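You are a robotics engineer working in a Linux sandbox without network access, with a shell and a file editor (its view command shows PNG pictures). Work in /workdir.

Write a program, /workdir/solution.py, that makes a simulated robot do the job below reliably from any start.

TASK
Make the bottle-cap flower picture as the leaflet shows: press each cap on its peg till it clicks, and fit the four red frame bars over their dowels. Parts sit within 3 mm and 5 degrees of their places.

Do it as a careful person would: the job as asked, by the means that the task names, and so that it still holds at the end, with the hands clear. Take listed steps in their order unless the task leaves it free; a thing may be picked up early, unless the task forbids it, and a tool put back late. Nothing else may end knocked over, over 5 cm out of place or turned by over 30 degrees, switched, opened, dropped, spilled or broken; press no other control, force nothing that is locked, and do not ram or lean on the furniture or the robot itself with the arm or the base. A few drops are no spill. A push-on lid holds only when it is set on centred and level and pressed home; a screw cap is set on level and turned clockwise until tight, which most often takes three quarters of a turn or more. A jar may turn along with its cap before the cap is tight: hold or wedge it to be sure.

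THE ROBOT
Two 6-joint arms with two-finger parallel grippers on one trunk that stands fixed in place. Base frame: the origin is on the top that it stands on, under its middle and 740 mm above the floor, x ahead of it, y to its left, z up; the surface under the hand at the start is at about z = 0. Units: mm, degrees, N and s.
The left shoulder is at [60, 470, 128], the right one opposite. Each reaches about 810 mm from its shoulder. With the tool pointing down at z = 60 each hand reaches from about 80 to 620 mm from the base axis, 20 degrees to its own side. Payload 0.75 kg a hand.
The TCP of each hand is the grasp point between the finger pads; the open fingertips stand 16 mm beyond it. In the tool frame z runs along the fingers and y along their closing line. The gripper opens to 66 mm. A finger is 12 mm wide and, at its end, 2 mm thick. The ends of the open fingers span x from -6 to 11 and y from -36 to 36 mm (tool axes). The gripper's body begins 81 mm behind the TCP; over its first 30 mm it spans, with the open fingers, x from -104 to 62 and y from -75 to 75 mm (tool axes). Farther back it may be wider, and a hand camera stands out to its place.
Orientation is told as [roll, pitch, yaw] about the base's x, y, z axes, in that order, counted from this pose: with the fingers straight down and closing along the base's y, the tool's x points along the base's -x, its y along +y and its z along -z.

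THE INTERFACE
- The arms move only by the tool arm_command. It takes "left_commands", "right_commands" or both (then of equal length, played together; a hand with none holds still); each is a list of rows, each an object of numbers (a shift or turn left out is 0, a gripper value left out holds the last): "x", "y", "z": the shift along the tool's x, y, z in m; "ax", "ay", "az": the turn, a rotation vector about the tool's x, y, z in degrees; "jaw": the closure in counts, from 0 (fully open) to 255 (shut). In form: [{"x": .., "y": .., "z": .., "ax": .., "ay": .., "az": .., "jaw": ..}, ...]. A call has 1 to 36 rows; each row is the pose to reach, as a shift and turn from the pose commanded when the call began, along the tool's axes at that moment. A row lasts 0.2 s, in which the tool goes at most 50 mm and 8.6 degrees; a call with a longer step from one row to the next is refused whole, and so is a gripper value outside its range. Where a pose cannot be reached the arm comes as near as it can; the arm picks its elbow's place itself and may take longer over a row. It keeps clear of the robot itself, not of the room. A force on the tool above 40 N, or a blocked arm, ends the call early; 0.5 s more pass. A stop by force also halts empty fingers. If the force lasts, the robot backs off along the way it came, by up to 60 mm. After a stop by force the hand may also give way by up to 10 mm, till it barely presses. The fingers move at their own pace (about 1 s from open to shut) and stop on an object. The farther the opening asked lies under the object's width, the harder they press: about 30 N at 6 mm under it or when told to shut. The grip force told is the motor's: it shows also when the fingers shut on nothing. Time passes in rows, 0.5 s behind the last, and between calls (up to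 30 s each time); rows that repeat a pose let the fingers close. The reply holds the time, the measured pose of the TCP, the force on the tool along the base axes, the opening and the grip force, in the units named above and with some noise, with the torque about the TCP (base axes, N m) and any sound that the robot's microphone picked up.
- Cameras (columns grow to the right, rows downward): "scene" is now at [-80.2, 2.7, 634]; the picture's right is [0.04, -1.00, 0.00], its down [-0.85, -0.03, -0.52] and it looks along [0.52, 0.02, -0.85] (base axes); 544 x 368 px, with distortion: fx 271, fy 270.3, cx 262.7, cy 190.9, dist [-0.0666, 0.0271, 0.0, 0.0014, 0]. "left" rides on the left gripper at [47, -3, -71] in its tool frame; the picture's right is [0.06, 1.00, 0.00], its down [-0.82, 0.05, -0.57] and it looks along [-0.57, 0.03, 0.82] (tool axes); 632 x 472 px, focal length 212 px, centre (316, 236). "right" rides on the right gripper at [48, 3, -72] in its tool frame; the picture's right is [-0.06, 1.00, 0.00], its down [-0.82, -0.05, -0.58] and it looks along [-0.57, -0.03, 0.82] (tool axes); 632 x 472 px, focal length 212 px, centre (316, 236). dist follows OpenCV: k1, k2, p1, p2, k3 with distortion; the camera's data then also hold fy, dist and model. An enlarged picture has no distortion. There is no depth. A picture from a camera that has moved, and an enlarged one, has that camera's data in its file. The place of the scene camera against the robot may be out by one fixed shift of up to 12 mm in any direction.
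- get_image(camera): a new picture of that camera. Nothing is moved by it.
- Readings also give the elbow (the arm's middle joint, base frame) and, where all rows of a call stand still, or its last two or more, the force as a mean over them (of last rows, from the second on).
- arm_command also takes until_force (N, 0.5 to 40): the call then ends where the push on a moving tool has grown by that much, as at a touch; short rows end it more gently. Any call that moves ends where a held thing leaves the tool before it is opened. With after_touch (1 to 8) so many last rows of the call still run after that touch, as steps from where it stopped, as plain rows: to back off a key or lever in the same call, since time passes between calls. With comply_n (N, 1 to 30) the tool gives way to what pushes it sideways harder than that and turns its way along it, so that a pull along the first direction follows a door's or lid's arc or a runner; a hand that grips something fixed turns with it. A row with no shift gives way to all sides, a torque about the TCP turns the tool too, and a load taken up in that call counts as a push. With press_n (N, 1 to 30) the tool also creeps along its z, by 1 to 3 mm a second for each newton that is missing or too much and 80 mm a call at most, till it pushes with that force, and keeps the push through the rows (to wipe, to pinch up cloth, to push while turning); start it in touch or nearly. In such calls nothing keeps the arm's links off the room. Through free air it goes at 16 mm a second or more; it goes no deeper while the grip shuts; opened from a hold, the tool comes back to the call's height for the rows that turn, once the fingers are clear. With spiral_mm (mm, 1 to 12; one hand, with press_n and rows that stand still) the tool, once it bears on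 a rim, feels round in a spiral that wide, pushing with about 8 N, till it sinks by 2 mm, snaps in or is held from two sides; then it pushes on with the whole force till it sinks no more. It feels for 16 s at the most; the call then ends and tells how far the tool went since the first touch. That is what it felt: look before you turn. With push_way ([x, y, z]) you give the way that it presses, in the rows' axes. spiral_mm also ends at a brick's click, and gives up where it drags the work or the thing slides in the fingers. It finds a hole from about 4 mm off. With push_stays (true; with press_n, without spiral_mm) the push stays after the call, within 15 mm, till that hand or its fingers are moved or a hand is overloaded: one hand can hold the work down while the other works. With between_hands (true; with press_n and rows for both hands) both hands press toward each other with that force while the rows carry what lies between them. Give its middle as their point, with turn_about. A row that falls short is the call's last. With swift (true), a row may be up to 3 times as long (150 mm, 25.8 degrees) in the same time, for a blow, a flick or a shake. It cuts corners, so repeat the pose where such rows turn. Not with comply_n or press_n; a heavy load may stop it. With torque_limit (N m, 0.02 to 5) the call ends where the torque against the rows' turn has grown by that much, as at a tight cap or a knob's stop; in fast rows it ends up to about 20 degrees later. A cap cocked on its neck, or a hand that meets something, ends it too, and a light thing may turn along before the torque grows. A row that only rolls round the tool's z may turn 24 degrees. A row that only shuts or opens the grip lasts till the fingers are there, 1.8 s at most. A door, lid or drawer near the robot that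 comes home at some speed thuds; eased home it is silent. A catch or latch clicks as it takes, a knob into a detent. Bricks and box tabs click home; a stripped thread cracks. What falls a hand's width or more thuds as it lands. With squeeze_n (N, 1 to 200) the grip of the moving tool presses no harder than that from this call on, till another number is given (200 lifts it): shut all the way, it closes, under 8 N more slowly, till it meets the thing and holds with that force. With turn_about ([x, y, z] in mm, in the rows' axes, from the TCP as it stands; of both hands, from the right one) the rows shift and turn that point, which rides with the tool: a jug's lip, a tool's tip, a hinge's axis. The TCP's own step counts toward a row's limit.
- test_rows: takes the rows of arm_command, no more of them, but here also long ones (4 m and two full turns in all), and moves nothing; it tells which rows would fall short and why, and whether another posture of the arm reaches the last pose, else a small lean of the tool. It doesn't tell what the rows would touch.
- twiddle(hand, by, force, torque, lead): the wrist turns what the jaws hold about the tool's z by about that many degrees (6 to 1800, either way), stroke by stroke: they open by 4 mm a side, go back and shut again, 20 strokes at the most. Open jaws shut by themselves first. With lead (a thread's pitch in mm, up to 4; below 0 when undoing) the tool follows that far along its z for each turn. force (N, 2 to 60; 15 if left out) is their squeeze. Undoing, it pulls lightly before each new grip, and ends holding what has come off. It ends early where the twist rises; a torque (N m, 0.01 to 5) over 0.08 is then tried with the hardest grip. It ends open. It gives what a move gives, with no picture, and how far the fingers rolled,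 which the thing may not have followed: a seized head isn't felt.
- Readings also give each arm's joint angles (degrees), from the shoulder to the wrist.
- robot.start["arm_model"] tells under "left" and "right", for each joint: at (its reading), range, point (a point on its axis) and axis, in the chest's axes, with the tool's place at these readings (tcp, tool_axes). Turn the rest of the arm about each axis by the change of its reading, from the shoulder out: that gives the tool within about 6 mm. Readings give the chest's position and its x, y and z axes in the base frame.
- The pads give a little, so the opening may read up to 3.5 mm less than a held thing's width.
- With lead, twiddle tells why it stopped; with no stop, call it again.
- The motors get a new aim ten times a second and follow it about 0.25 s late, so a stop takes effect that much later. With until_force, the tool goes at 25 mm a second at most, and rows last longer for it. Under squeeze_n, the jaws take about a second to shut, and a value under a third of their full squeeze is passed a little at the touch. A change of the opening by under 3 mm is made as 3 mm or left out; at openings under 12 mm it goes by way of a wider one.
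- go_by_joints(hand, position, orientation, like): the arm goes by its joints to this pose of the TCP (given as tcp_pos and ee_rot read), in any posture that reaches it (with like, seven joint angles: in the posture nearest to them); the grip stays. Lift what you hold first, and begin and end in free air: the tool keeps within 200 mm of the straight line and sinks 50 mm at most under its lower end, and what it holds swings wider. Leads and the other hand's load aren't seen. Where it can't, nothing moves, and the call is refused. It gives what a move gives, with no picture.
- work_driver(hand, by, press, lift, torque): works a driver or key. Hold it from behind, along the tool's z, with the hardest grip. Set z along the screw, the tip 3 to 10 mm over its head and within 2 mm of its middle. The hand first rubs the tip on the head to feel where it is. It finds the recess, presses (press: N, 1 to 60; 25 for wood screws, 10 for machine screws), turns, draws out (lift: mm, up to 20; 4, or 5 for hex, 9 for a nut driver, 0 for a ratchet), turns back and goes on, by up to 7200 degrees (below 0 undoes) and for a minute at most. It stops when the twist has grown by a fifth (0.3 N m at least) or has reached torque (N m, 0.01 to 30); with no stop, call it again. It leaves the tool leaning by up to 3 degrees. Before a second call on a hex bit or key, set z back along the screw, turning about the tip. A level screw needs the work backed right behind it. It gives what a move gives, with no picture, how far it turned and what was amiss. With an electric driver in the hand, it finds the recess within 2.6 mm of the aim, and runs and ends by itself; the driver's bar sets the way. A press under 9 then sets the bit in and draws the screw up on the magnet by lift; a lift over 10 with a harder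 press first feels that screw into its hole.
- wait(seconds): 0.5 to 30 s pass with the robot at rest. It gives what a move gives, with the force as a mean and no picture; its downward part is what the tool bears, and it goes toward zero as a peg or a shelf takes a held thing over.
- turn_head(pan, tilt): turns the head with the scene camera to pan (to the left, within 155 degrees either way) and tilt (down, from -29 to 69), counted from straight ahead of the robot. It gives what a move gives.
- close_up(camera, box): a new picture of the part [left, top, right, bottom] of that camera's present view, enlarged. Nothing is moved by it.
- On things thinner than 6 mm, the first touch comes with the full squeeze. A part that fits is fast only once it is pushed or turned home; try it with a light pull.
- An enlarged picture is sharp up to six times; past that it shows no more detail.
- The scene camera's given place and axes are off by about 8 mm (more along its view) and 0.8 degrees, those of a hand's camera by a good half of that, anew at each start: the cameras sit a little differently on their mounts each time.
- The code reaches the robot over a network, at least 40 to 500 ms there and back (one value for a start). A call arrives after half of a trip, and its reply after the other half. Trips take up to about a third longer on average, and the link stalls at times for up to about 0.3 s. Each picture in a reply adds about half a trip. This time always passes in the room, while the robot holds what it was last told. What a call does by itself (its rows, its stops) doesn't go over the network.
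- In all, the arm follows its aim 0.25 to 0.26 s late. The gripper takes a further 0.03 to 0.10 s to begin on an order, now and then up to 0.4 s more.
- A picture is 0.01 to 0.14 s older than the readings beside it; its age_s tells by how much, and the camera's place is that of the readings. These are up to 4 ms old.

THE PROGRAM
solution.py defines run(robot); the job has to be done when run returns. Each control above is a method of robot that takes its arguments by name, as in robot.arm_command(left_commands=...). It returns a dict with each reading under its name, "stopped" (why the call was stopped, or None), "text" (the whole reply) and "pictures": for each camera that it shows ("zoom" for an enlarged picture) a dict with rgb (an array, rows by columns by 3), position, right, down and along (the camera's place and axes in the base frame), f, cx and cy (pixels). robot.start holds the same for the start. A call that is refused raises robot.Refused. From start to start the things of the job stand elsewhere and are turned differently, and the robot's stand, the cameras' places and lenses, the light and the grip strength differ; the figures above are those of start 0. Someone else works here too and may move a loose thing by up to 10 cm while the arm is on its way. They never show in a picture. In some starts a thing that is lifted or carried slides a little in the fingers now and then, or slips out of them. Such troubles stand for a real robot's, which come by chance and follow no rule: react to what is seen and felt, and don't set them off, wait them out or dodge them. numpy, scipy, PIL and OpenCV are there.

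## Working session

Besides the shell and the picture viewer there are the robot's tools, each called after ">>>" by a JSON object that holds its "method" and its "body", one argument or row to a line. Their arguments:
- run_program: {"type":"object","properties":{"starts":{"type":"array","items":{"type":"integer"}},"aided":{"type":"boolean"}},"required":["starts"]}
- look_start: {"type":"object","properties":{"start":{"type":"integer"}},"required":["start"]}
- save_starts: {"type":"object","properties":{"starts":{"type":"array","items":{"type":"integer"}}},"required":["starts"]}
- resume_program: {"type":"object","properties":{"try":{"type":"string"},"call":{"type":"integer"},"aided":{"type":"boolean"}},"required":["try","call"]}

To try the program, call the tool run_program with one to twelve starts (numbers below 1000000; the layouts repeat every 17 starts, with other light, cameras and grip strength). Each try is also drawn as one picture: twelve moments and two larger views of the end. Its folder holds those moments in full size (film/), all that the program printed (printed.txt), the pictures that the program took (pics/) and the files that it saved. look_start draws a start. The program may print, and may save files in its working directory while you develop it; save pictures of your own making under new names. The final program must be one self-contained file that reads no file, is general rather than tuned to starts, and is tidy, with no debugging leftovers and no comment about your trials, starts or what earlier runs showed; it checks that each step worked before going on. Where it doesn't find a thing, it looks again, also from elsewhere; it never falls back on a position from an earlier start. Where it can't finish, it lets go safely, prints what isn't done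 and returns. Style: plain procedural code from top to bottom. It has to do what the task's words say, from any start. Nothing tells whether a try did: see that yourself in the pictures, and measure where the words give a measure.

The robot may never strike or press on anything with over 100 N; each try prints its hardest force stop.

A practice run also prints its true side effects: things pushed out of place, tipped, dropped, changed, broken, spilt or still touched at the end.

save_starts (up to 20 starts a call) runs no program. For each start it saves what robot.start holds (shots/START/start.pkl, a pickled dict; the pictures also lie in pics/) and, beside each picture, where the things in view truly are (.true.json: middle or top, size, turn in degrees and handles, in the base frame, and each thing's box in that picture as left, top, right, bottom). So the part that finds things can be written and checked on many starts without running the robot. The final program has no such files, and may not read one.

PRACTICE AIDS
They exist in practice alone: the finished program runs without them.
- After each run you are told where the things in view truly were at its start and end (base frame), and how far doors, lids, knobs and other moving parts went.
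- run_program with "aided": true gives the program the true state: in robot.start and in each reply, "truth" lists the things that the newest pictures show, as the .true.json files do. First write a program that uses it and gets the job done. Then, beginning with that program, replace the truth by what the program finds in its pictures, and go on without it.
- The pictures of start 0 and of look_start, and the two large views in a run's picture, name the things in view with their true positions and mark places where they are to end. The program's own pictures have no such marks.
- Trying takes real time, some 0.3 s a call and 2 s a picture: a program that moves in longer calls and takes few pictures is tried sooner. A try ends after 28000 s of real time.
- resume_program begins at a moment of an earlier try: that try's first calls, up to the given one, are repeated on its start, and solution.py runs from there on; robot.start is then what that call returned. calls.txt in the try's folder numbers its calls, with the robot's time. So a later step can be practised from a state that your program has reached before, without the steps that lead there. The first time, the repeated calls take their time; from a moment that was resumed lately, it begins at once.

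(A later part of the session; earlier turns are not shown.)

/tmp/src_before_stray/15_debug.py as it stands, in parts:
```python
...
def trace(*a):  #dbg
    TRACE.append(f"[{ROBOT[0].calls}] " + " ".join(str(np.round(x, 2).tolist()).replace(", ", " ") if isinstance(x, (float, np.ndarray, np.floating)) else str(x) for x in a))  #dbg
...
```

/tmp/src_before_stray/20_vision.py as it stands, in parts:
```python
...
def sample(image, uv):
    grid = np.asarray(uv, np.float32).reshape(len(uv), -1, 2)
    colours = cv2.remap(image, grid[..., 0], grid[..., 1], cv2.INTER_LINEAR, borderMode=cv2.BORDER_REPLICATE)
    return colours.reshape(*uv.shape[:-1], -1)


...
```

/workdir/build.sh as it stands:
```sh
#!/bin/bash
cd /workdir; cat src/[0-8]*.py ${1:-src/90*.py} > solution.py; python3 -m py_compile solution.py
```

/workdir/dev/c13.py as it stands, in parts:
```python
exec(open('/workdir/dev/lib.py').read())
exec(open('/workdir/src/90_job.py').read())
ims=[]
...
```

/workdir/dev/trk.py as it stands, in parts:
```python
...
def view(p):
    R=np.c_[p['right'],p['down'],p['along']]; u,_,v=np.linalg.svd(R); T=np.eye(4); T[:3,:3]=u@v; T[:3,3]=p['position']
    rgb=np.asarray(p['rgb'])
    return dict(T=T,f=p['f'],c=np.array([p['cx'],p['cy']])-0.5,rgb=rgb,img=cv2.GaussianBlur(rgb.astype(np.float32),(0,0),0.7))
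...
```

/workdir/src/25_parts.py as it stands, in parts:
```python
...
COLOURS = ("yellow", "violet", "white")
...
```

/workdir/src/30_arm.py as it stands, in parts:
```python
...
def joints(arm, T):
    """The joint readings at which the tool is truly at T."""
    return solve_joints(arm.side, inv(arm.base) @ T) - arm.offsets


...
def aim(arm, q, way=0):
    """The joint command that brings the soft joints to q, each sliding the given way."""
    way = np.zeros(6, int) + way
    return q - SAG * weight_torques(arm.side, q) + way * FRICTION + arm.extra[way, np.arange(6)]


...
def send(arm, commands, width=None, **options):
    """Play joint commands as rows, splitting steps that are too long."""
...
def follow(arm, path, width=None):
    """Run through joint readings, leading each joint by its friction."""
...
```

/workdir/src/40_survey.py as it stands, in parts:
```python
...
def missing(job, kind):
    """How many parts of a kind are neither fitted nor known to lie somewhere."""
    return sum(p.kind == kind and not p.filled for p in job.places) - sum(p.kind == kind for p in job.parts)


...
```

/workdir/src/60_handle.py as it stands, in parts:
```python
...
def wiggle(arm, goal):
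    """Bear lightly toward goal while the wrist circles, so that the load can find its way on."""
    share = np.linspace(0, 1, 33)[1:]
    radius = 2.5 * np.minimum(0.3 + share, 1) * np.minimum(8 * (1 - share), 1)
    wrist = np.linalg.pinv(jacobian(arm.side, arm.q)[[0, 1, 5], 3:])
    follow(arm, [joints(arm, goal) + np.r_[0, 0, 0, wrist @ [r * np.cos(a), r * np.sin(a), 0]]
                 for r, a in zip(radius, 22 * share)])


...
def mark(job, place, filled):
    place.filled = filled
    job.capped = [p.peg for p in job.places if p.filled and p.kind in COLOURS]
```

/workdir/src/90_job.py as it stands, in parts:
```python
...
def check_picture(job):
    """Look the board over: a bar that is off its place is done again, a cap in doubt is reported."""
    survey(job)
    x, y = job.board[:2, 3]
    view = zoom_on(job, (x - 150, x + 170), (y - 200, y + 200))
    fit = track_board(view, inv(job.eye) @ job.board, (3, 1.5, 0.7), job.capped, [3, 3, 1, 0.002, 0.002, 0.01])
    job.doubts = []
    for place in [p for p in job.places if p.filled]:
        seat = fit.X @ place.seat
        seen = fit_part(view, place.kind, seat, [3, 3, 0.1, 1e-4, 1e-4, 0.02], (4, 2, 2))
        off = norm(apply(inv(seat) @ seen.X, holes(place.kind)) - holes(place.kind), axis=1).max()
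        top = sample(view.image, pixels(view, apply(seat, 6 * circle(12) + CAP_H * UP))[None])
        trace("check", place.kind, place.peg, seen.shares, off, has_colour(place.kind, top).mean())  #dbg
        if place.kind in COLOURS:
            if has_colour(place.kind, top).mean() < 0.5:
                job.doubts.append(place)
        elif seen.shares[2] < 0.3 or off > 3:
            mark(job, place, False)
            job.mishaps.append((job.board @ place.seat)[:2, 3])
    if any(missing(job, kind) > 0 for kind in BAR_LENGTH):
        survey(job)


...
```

View /workdir/runs/021_start22/film.png

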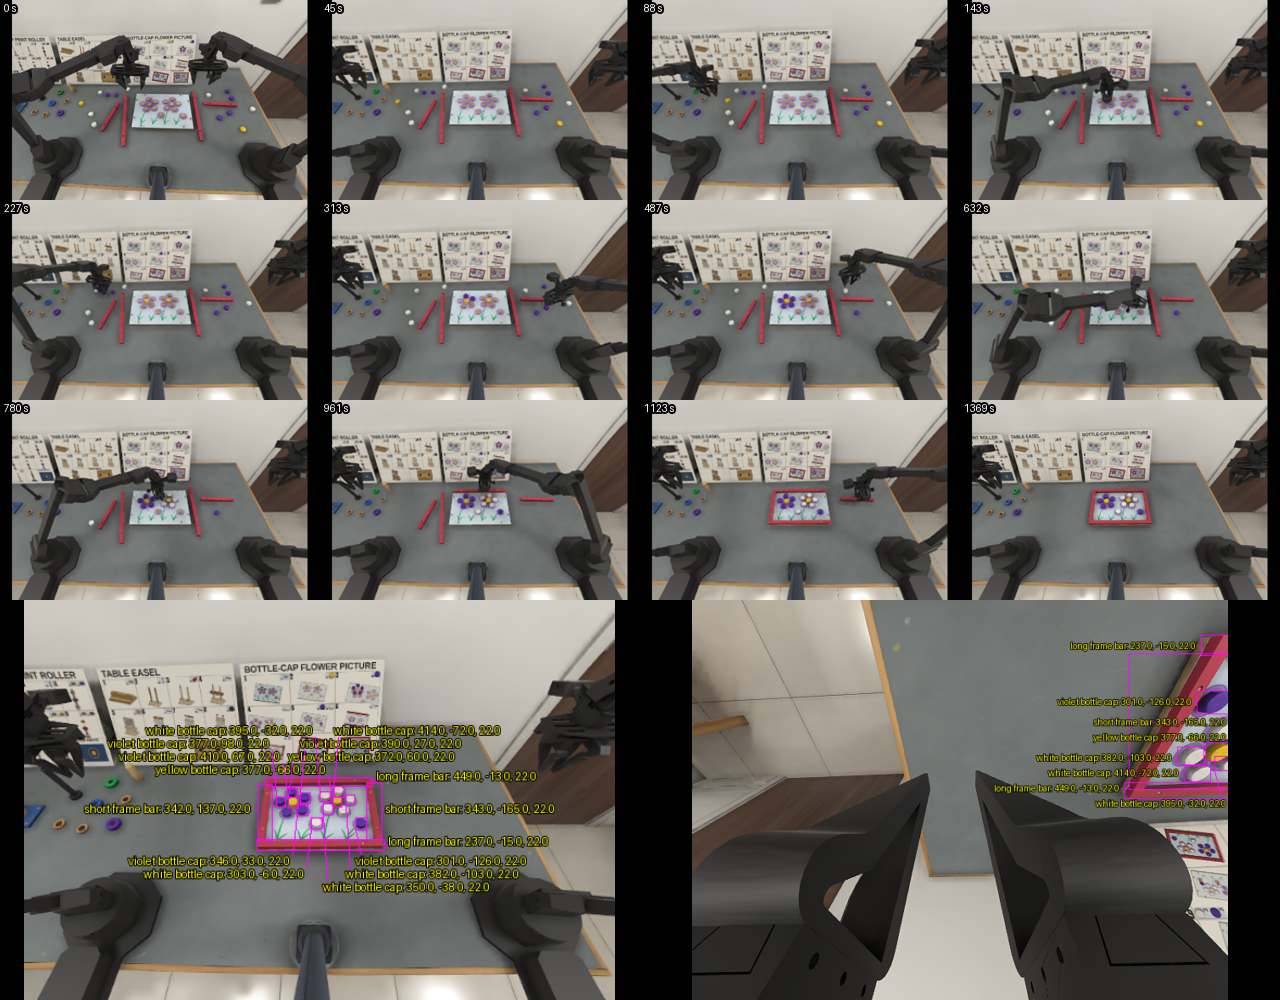

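```bash
cd /workdir; grep -h check runs/021_start2[23]/trace.txt | cut -d' ' -f3- | tr '\n' ';'; echo; cat dev/retries.py; python3 dev/retries.py 021_start22 021_start23
```

```text
yellow 0 [0.92] 0.34 1.0;yellow 6 [0.99] 0.17 1.0;violet 1 [0.94] 0.13 1.0;violet 2 [0.97] 0.15 1.0;violet 3 [0.99] 0.22 1.0;violet 4 [0.99] 0.21 1.0;violet 5 [0.97] 0.22 1.0;white 7 [0.92] 0.22 1.0;white 8 [1.0] 0.23 1.0;white 9 [1.0] 0.33 1.0;white 10 [1.0] 0.38 1.0;white 11 [0.99] 0.1 1.0;white 12 [1.0] 0.26 1.0;violet 13 [0.96] 0.32 1.0;long None [0.98 1.0 0.23] 0.54 1.0;long None [1.0 1.0 0.67] 0.81 1.0;short None [0.94 0.04 0.65] 1.71 1.0;short None [1.0 0.04 0.44] 1.51 1.0;yellow 0 [1.0] 0.32 1.0;yellow 6 [0.99] 0.2 1.0;violet 1 [0.92] 0.15 1.0;violet 2 [0.96] 0.17 1.0;violet 3 [0.97] 0.22 1.0;violet 4 [0.97] 0.23 1.0;violet 5 [0.96] 0.24 1.0;white 7 [0.93] 0.18 1.0;white 8 [1.0] 0.15 1.0;white 9 [1.0] 0.34 1.0;white 10 [1.0] 0.45 1.0;white 11 [0.99] 0.14 1.0;white 12 [0.96] 0.13 1.0;violet 13 [0.94] 0.25 1.0;long None [0.98 1.0 0.31] 0.57 1.0;long None [1.0 1.0 0.62] 0.74 1.0;short None [0.93 0.0 0.48] 1.52 1.0;short None [1.0 0.04 0.52] 1.51 1.0;yellow 0 [0.96] 0.19 1.0;yellow 6 [1.0] 0.23 1.0;violet 1 [0.92] 0.14 1.0;violet 2 [0.96] 0.18 1.0;violet 3 [0.97] 0.18 1.0;violet 4 [0.99] 0.17 1.0;violet 5 [0.93] 0.2 1.0;white 7 [0.89] 0.24 1.0;white 8 [0.96] 0.17 1.0;white 9 [1.0] 0.34 1.0;white 10 [0.94] 0.33 1.0;white 11 [1.0] 0.2 1.0;white 12 [0.99] 0.27 1.0;violet 13 [0.96] 0.29 1.0;long None [0.98 1.0 0.08] 0.29 1.0;long None [1.0 1.0 0.58] 0.68 1.0;short None [0.68 0.0 0.62] 1.34 1.0;short None [1.0 0.04 0.54] 1.53 1.0;yellow 0 [1.0] 0.19 1.0;yellow 6 [1.0] 0.23 1.0;violet 1 [0.93] 0.09 1.0;violet 2 [0.97] 0.15 1.0;violet 3 [0.97] 0.21 1.0;violet 4 [0.97] 0.18 1.0;violet 5 [0.94] 0.15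 1.0;white 7 [0.89] 0.23 1.0;white 8 [1.0] 0.2 1.0;white 9 [1.0] 0.32 1.0;white 10 [0.96] 0.29 1.0;white 11 [0.99] 0.08 1.0;white 12 [0.96] 0.28 1.0;violet 13 [0.94] 0.3 1.0;long None [0.98 1.0 0.35] 0.73 1.0;long None [0.99 1.0 0.75] 0.75 1.0;short None [0.67 0.0 0.6] 1.38 1.0;short None [1.0 0.04 0.5] 1.41 1.0;
import sys,re
for r in sys.argv[1:]:
    T=open(f'/workdir/runs/{r}/trace.txt').read()
    for b in re.split(r'(?=\[\d+\] PLAN)',T):
        if b.count('settled')>1 or 'stopped' in b:
            print('==',r); print('\n'.join(l[:105] for l in b.split('\n') if re.search('PLAN|load|board|push|SETB|settled|width|bar',l)).replace('-0.0 ','0 ').replace('0.0 ','0 '))
== 021_start22
[724] PLAN long None 6.23 6.23
[735] width 16.8
[739] load [0.86 1.0 0.29] [0.11 0.13 0.03 0.04 -0.11 -0.02]
[739] board 0.5 204 [0.67 1.64 2.04 0.23 -0.19 -0.09]
[747] settled 0.9 13.59
[754] load [0.9 1.0 0.29] [0.02 -0.03 0.03 -0.04 0.24 -0.12]
[754] board 0.52 213 [-0.81 -0.52 0.61 0.05 -0.01 0.06]
[762] settled 0.65 14.81
[767] load [0.86 1.0 0.46] [0.03 -0.03 0.19 0 0.25 -0.06]
[767] board 0.5 202 [-0.13 -0.43 0.54 0.04 0.05 0.04]
[775] settled 0.9 15.97
[779] load [0.87 1.0 0.21] [0.07 0.03 -0.15 0.03 0.33 0.19]
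[779] board 0.5 202 [0.4 0.53 0.46 0.06 -0.03 -0.06]
[782] settled 0.23 15.51
[787]   bar 0.06 [-1.2 -2.7 10.2] 
== 021_start23
[585] PLAN long None 5.08 5.08
[602] width 16.8
[606] load [0.71 1.0 0.83] [0.06 -0.07 -0.55 -0.03 -0.22 0.09]
[606] board 0.54 195 [-0.09 0.7 0.11 0.07 -0.04 0.11]
[613] settled 0.16 14.53
[619] load [0.71 1.0 0.71] [-0.09 -0.03 -0.15 -0.01 -0.64 -0.14]
[619] board 0.52 181 [-0.06 -0.17 0.68 0.03 0.04 0.02]
[623] settled 0.35 15.89
[629] load [0.76 0.33 0.79] [0.07 0.04 0.46 0.01 -0.06 -0.04]
[629] board 0.52 190 [0.2 0.32 0.58 0.04 0.02 -0.0]
[637] settled 0.62 14.42
[643] load [0.74 0.08 0.62] [0 -0.01 0.09 0 0.09 0.22]
[643] board 0.5 175 [-0.14 -0.39 0.66 0.03 0.05 0.07]
[651] settled 0.34 14.18
[656]   bar -0.58 [-2.4 -2.3 9.1] 
```

```bash
cd /workdir && awk '/PLAN long/{p=1} /PLAN short/{p=0} p' runs/021_start23/trace.txt | grep -v check | cut -c1-150 | sed 's/-0\.0 /0 /g; s/0\.0 /0 /g' | head -75
```

```text
[585] PLAN long None 5.08 5.08
[585]  plan right False [315.41 -232.72 0 0 0 7.93] [-2.65 0 20.77 0 160.01 0.0] [439.88 -20.32 15.0 0 0 89.98]
[587] locate long [1.0 1.0 0.73] [-1.28 0.55 0.13 0 0.04 -0.0]
[590] locate long [1.0 1.0 1.0] [-1.31 -0.07 0.11 0 -0.08 -0.07]
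[593] table True 0.35 0.24 [-3.6 -4.5 16.8]
[593] locate long [1.0 1.0 1.0] [-0.03 -0.01 -0.15 0 -0.05 0.01]
[600] take long right miss 0.43 [0.31 0.13 -0.39 0.09 -0.09 -0.09]
[602] width 16.8
[606] load [0.71 1.0 0.83] [0.06 -0.07 -0.55 -0.03 -0.22 0.09]
[606] board 0.54 195 [-0.09 0.7 0.11 0.07 -0.04 0.11]
[613] settled 0.16 14.53
[614]   lower 12.0 [110.61 -2.18 14.64] [-6.7 -6.9 0.0]
[615]   lower 10 [110.78 -1.66 15.22] [-5.0 -5.8 2.6]
[616]   wiggle [115.67 0.72 15.22] [1.0 2.8 3.2]
[619] load [0.71 1.0 0.71] [-0.09 -0.03 -0.15 -0.01 -0.64 -0.14]
[619] board 0.52 181 [-0.06 -0.17 0.68 0.03 0.04 0.02]
[623] settled 0.35 15.89
[624]   lower 12.0 [110.69 -0.25 14.45] [0.8 1.2 3.5]
[625]   lower 10 [111.03 -0.63 14.43] [4.3 3.3 9.2]
[626]   wiggle [113.03 2.05 14.15] [-3.8 -1.9 4.9]
[629] load [0.76 0.33 0.79] [0.07 0.04 0.46 0.01 -0.06 -0.04]
[629] board 0.52 190 [0.2 0.32 0.58 0.04 0.02 -0.0]
[637] settled 0.62 14.42
[638]   lower 12.0 [110.56 -0.38 14.4] [0.6 -0.5 2.3]
[639]   lower 10 [110.81 -0.26 14.39] [0.8 0.1 5.5]
[640]   wiggle [113.93 1.86 14.74] [-2.6 -3.3 5.5]
[643] load [0.74 0.08 0.62] [0 -0.01 0.09 0 0.09 0.22]
[643] board 0.5 175 [-0.14 -0.39 0.66 0.03 0.05 0.07]
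[651] settled 0.34 14.18
[652]   lower 12.0 [109.49 0.55 10.53] [1.7 1.9 2.1]
[653]   lower 10 [109.65 0.43 9.76] [-6.7 -6.3 -0.4]
[654]   lower 7.0 [110.11 -0.3 7.27] [-0.1 0.7 2.5]
[655]   lower 0 [110.14 -0.42 1.36] [-0.3 0.8 2.3]
[656]   bar -0.58 [-2.4 -2.3 9.1] 
[660] PLAN long None 2.39 2.39
[660]  plan left False [348.7 180.7 0 0 0 2.39] [3.0 0 19.0 0 180.01 0.0] [227.78 -20.13 15.0 0 0 -89.83]
[663] locate long [1.0 1.0 1.0] [-1.79 -0.22 -0.45 0 0.05 -0.03]
[666] locate long [1.0 1.0 1.0] [-0.45 0.04 0.13 0 -0.02 0.09]
[669] table True -0.79 -0.32 [-0.6 2.0 13.6]
[669] locate long [1.0 1.0 1.0] [-0.14 -0.02 0.41 0 -0.02 -0.0]
[672] take long left miss 0.55 [-0.45 -0.23 0.29 -0.01 0.14 -0.05]
[674] width 16.8
[678] load [0.99 1.0 1.0] [-0.01 0.03 -0.15 -0.05 -0.03 0.03]
[678] board 0.36 132 [-0.85 -1.09 0.15 -0.05 0 -0.03]
[686] settled 0.58 14.89
[687]   lower 12.0 [110.74 -0.44 13.11] [0.3 -1.8 4.9]
[688]   lower 10 [110.05 0.17 9.46] [0.6 -1.0 2.7]
[689]   lower 7.0 [109.39 0.12 5.83] [-3.3 9.6 0.0]
[690]   lower 0 [110.11 0.11 -0.11] [-0.9 1.7 3.0]
[691]   bar -0.69 [-1.0 2.5 10.5] 
[800] PLAN long None 6.08 6.08
[800]  plan left False [135.38 15.08 0 0 0 -90.39] [-5.4 0 20.86 0 150.01 0.0] [439.26 -19.57 15.0 0 0 -89.8]
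[802] locate long [1.0 1.0 0.32] [0.41 -0.92 -0.17 0 0.04 0.17]
[805] locate long [1.0 1.0 0.17] [-0.56 -0.36 0.48 0 -0.05 -0.02]
[808] table True 0.52 0.31 [0 4.8 12.0]
[808] locate long [1.0 1.0 0.17] [-0.48 0.02 -0.16 0 -0.04 -0.02]
[812] take long left miss 0.55 [-0.51 -0.19 0.51 -0.14 0.06 -0.0]
[814] width 16.8
[818] load [0.85 1.0 0.08] [-0.03 0.01 -0.34 -0.02 -0.06 0.12]
[818] board 0.47 149 [-0.8 -0.34 0.49 -0.01 0.11 -0.07]
[826] settled 1.03 15.15
[827]   lower 12.0 [110.24 0.93 13.21] [3.3 -2.3 6.2]
[828]   lower 10 [109.89 0.63 13.02] [-6.0 8.3 0.7]
[829]   wiggle [108.83 -0.93 5.67] [0.3 0.4 0.5]
[830]   lower 0 [108.81 -0.88 0.41] [-4.5 5.2 3.1]
[831]   bar -0.78 [-5.5 5.4 9.7] 
[839] parts [0, 0, 0, 0, 0] [] missing [0, 0, 0, 0, 0]
```

```bash
cd /workdir && python3 - <<'E'
def sub(f, a, b):
    s = open(f).read()
    assert s.count(a) == 1, (f, s.count(a), a[:60])
    open(f, 'w').write(s.replace(a, b))
sub('src/60_handle.py','''    follow(arm, [joints(arm, goal) + np.r_[0, 0, 0, wrist @ [r * np.cos(a), r * np.sin(a), 0]]
                 for r, a in zip(radius, 22 * share)])
''','''    turns = np.c_[radius * np.cos(22 * share), radius * np.sin(22 * share), 0 * share] @ wrist.T
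    ways = np.sign(np.diff(turns, axis=0, prepend=0)).astype(int)
    q = joints(arm, goal)
    send(arm, [aim(arm, q + np.r_[0, 0, 0, turn], np.r_[0, 1, 0, way]) for turn, way in zip(turns, ways)])
''')
s=open('src/90_job.py').read()
i,j=s.index('        top = sample(view.image'),s.index('    if any(missing(job, kind) > 0 for kind in BAR')
s=s[:i]+'''        trace("check", place.kind, place.peg, seen.shares, off)  #dbg
        if seen.shares[0] > 0.5 and off < 4:
            continue
        if place.kind in COLOURS:
            job.doubts.append(place)
        else:
            mark(job, place, False)
            job.mishaps.append((job.board @ place.seat)[:2, 3])
'''+s[j:]
open('src/90_job.py','w').write(s)
E
./build.sh
```

```text
(no output)
```

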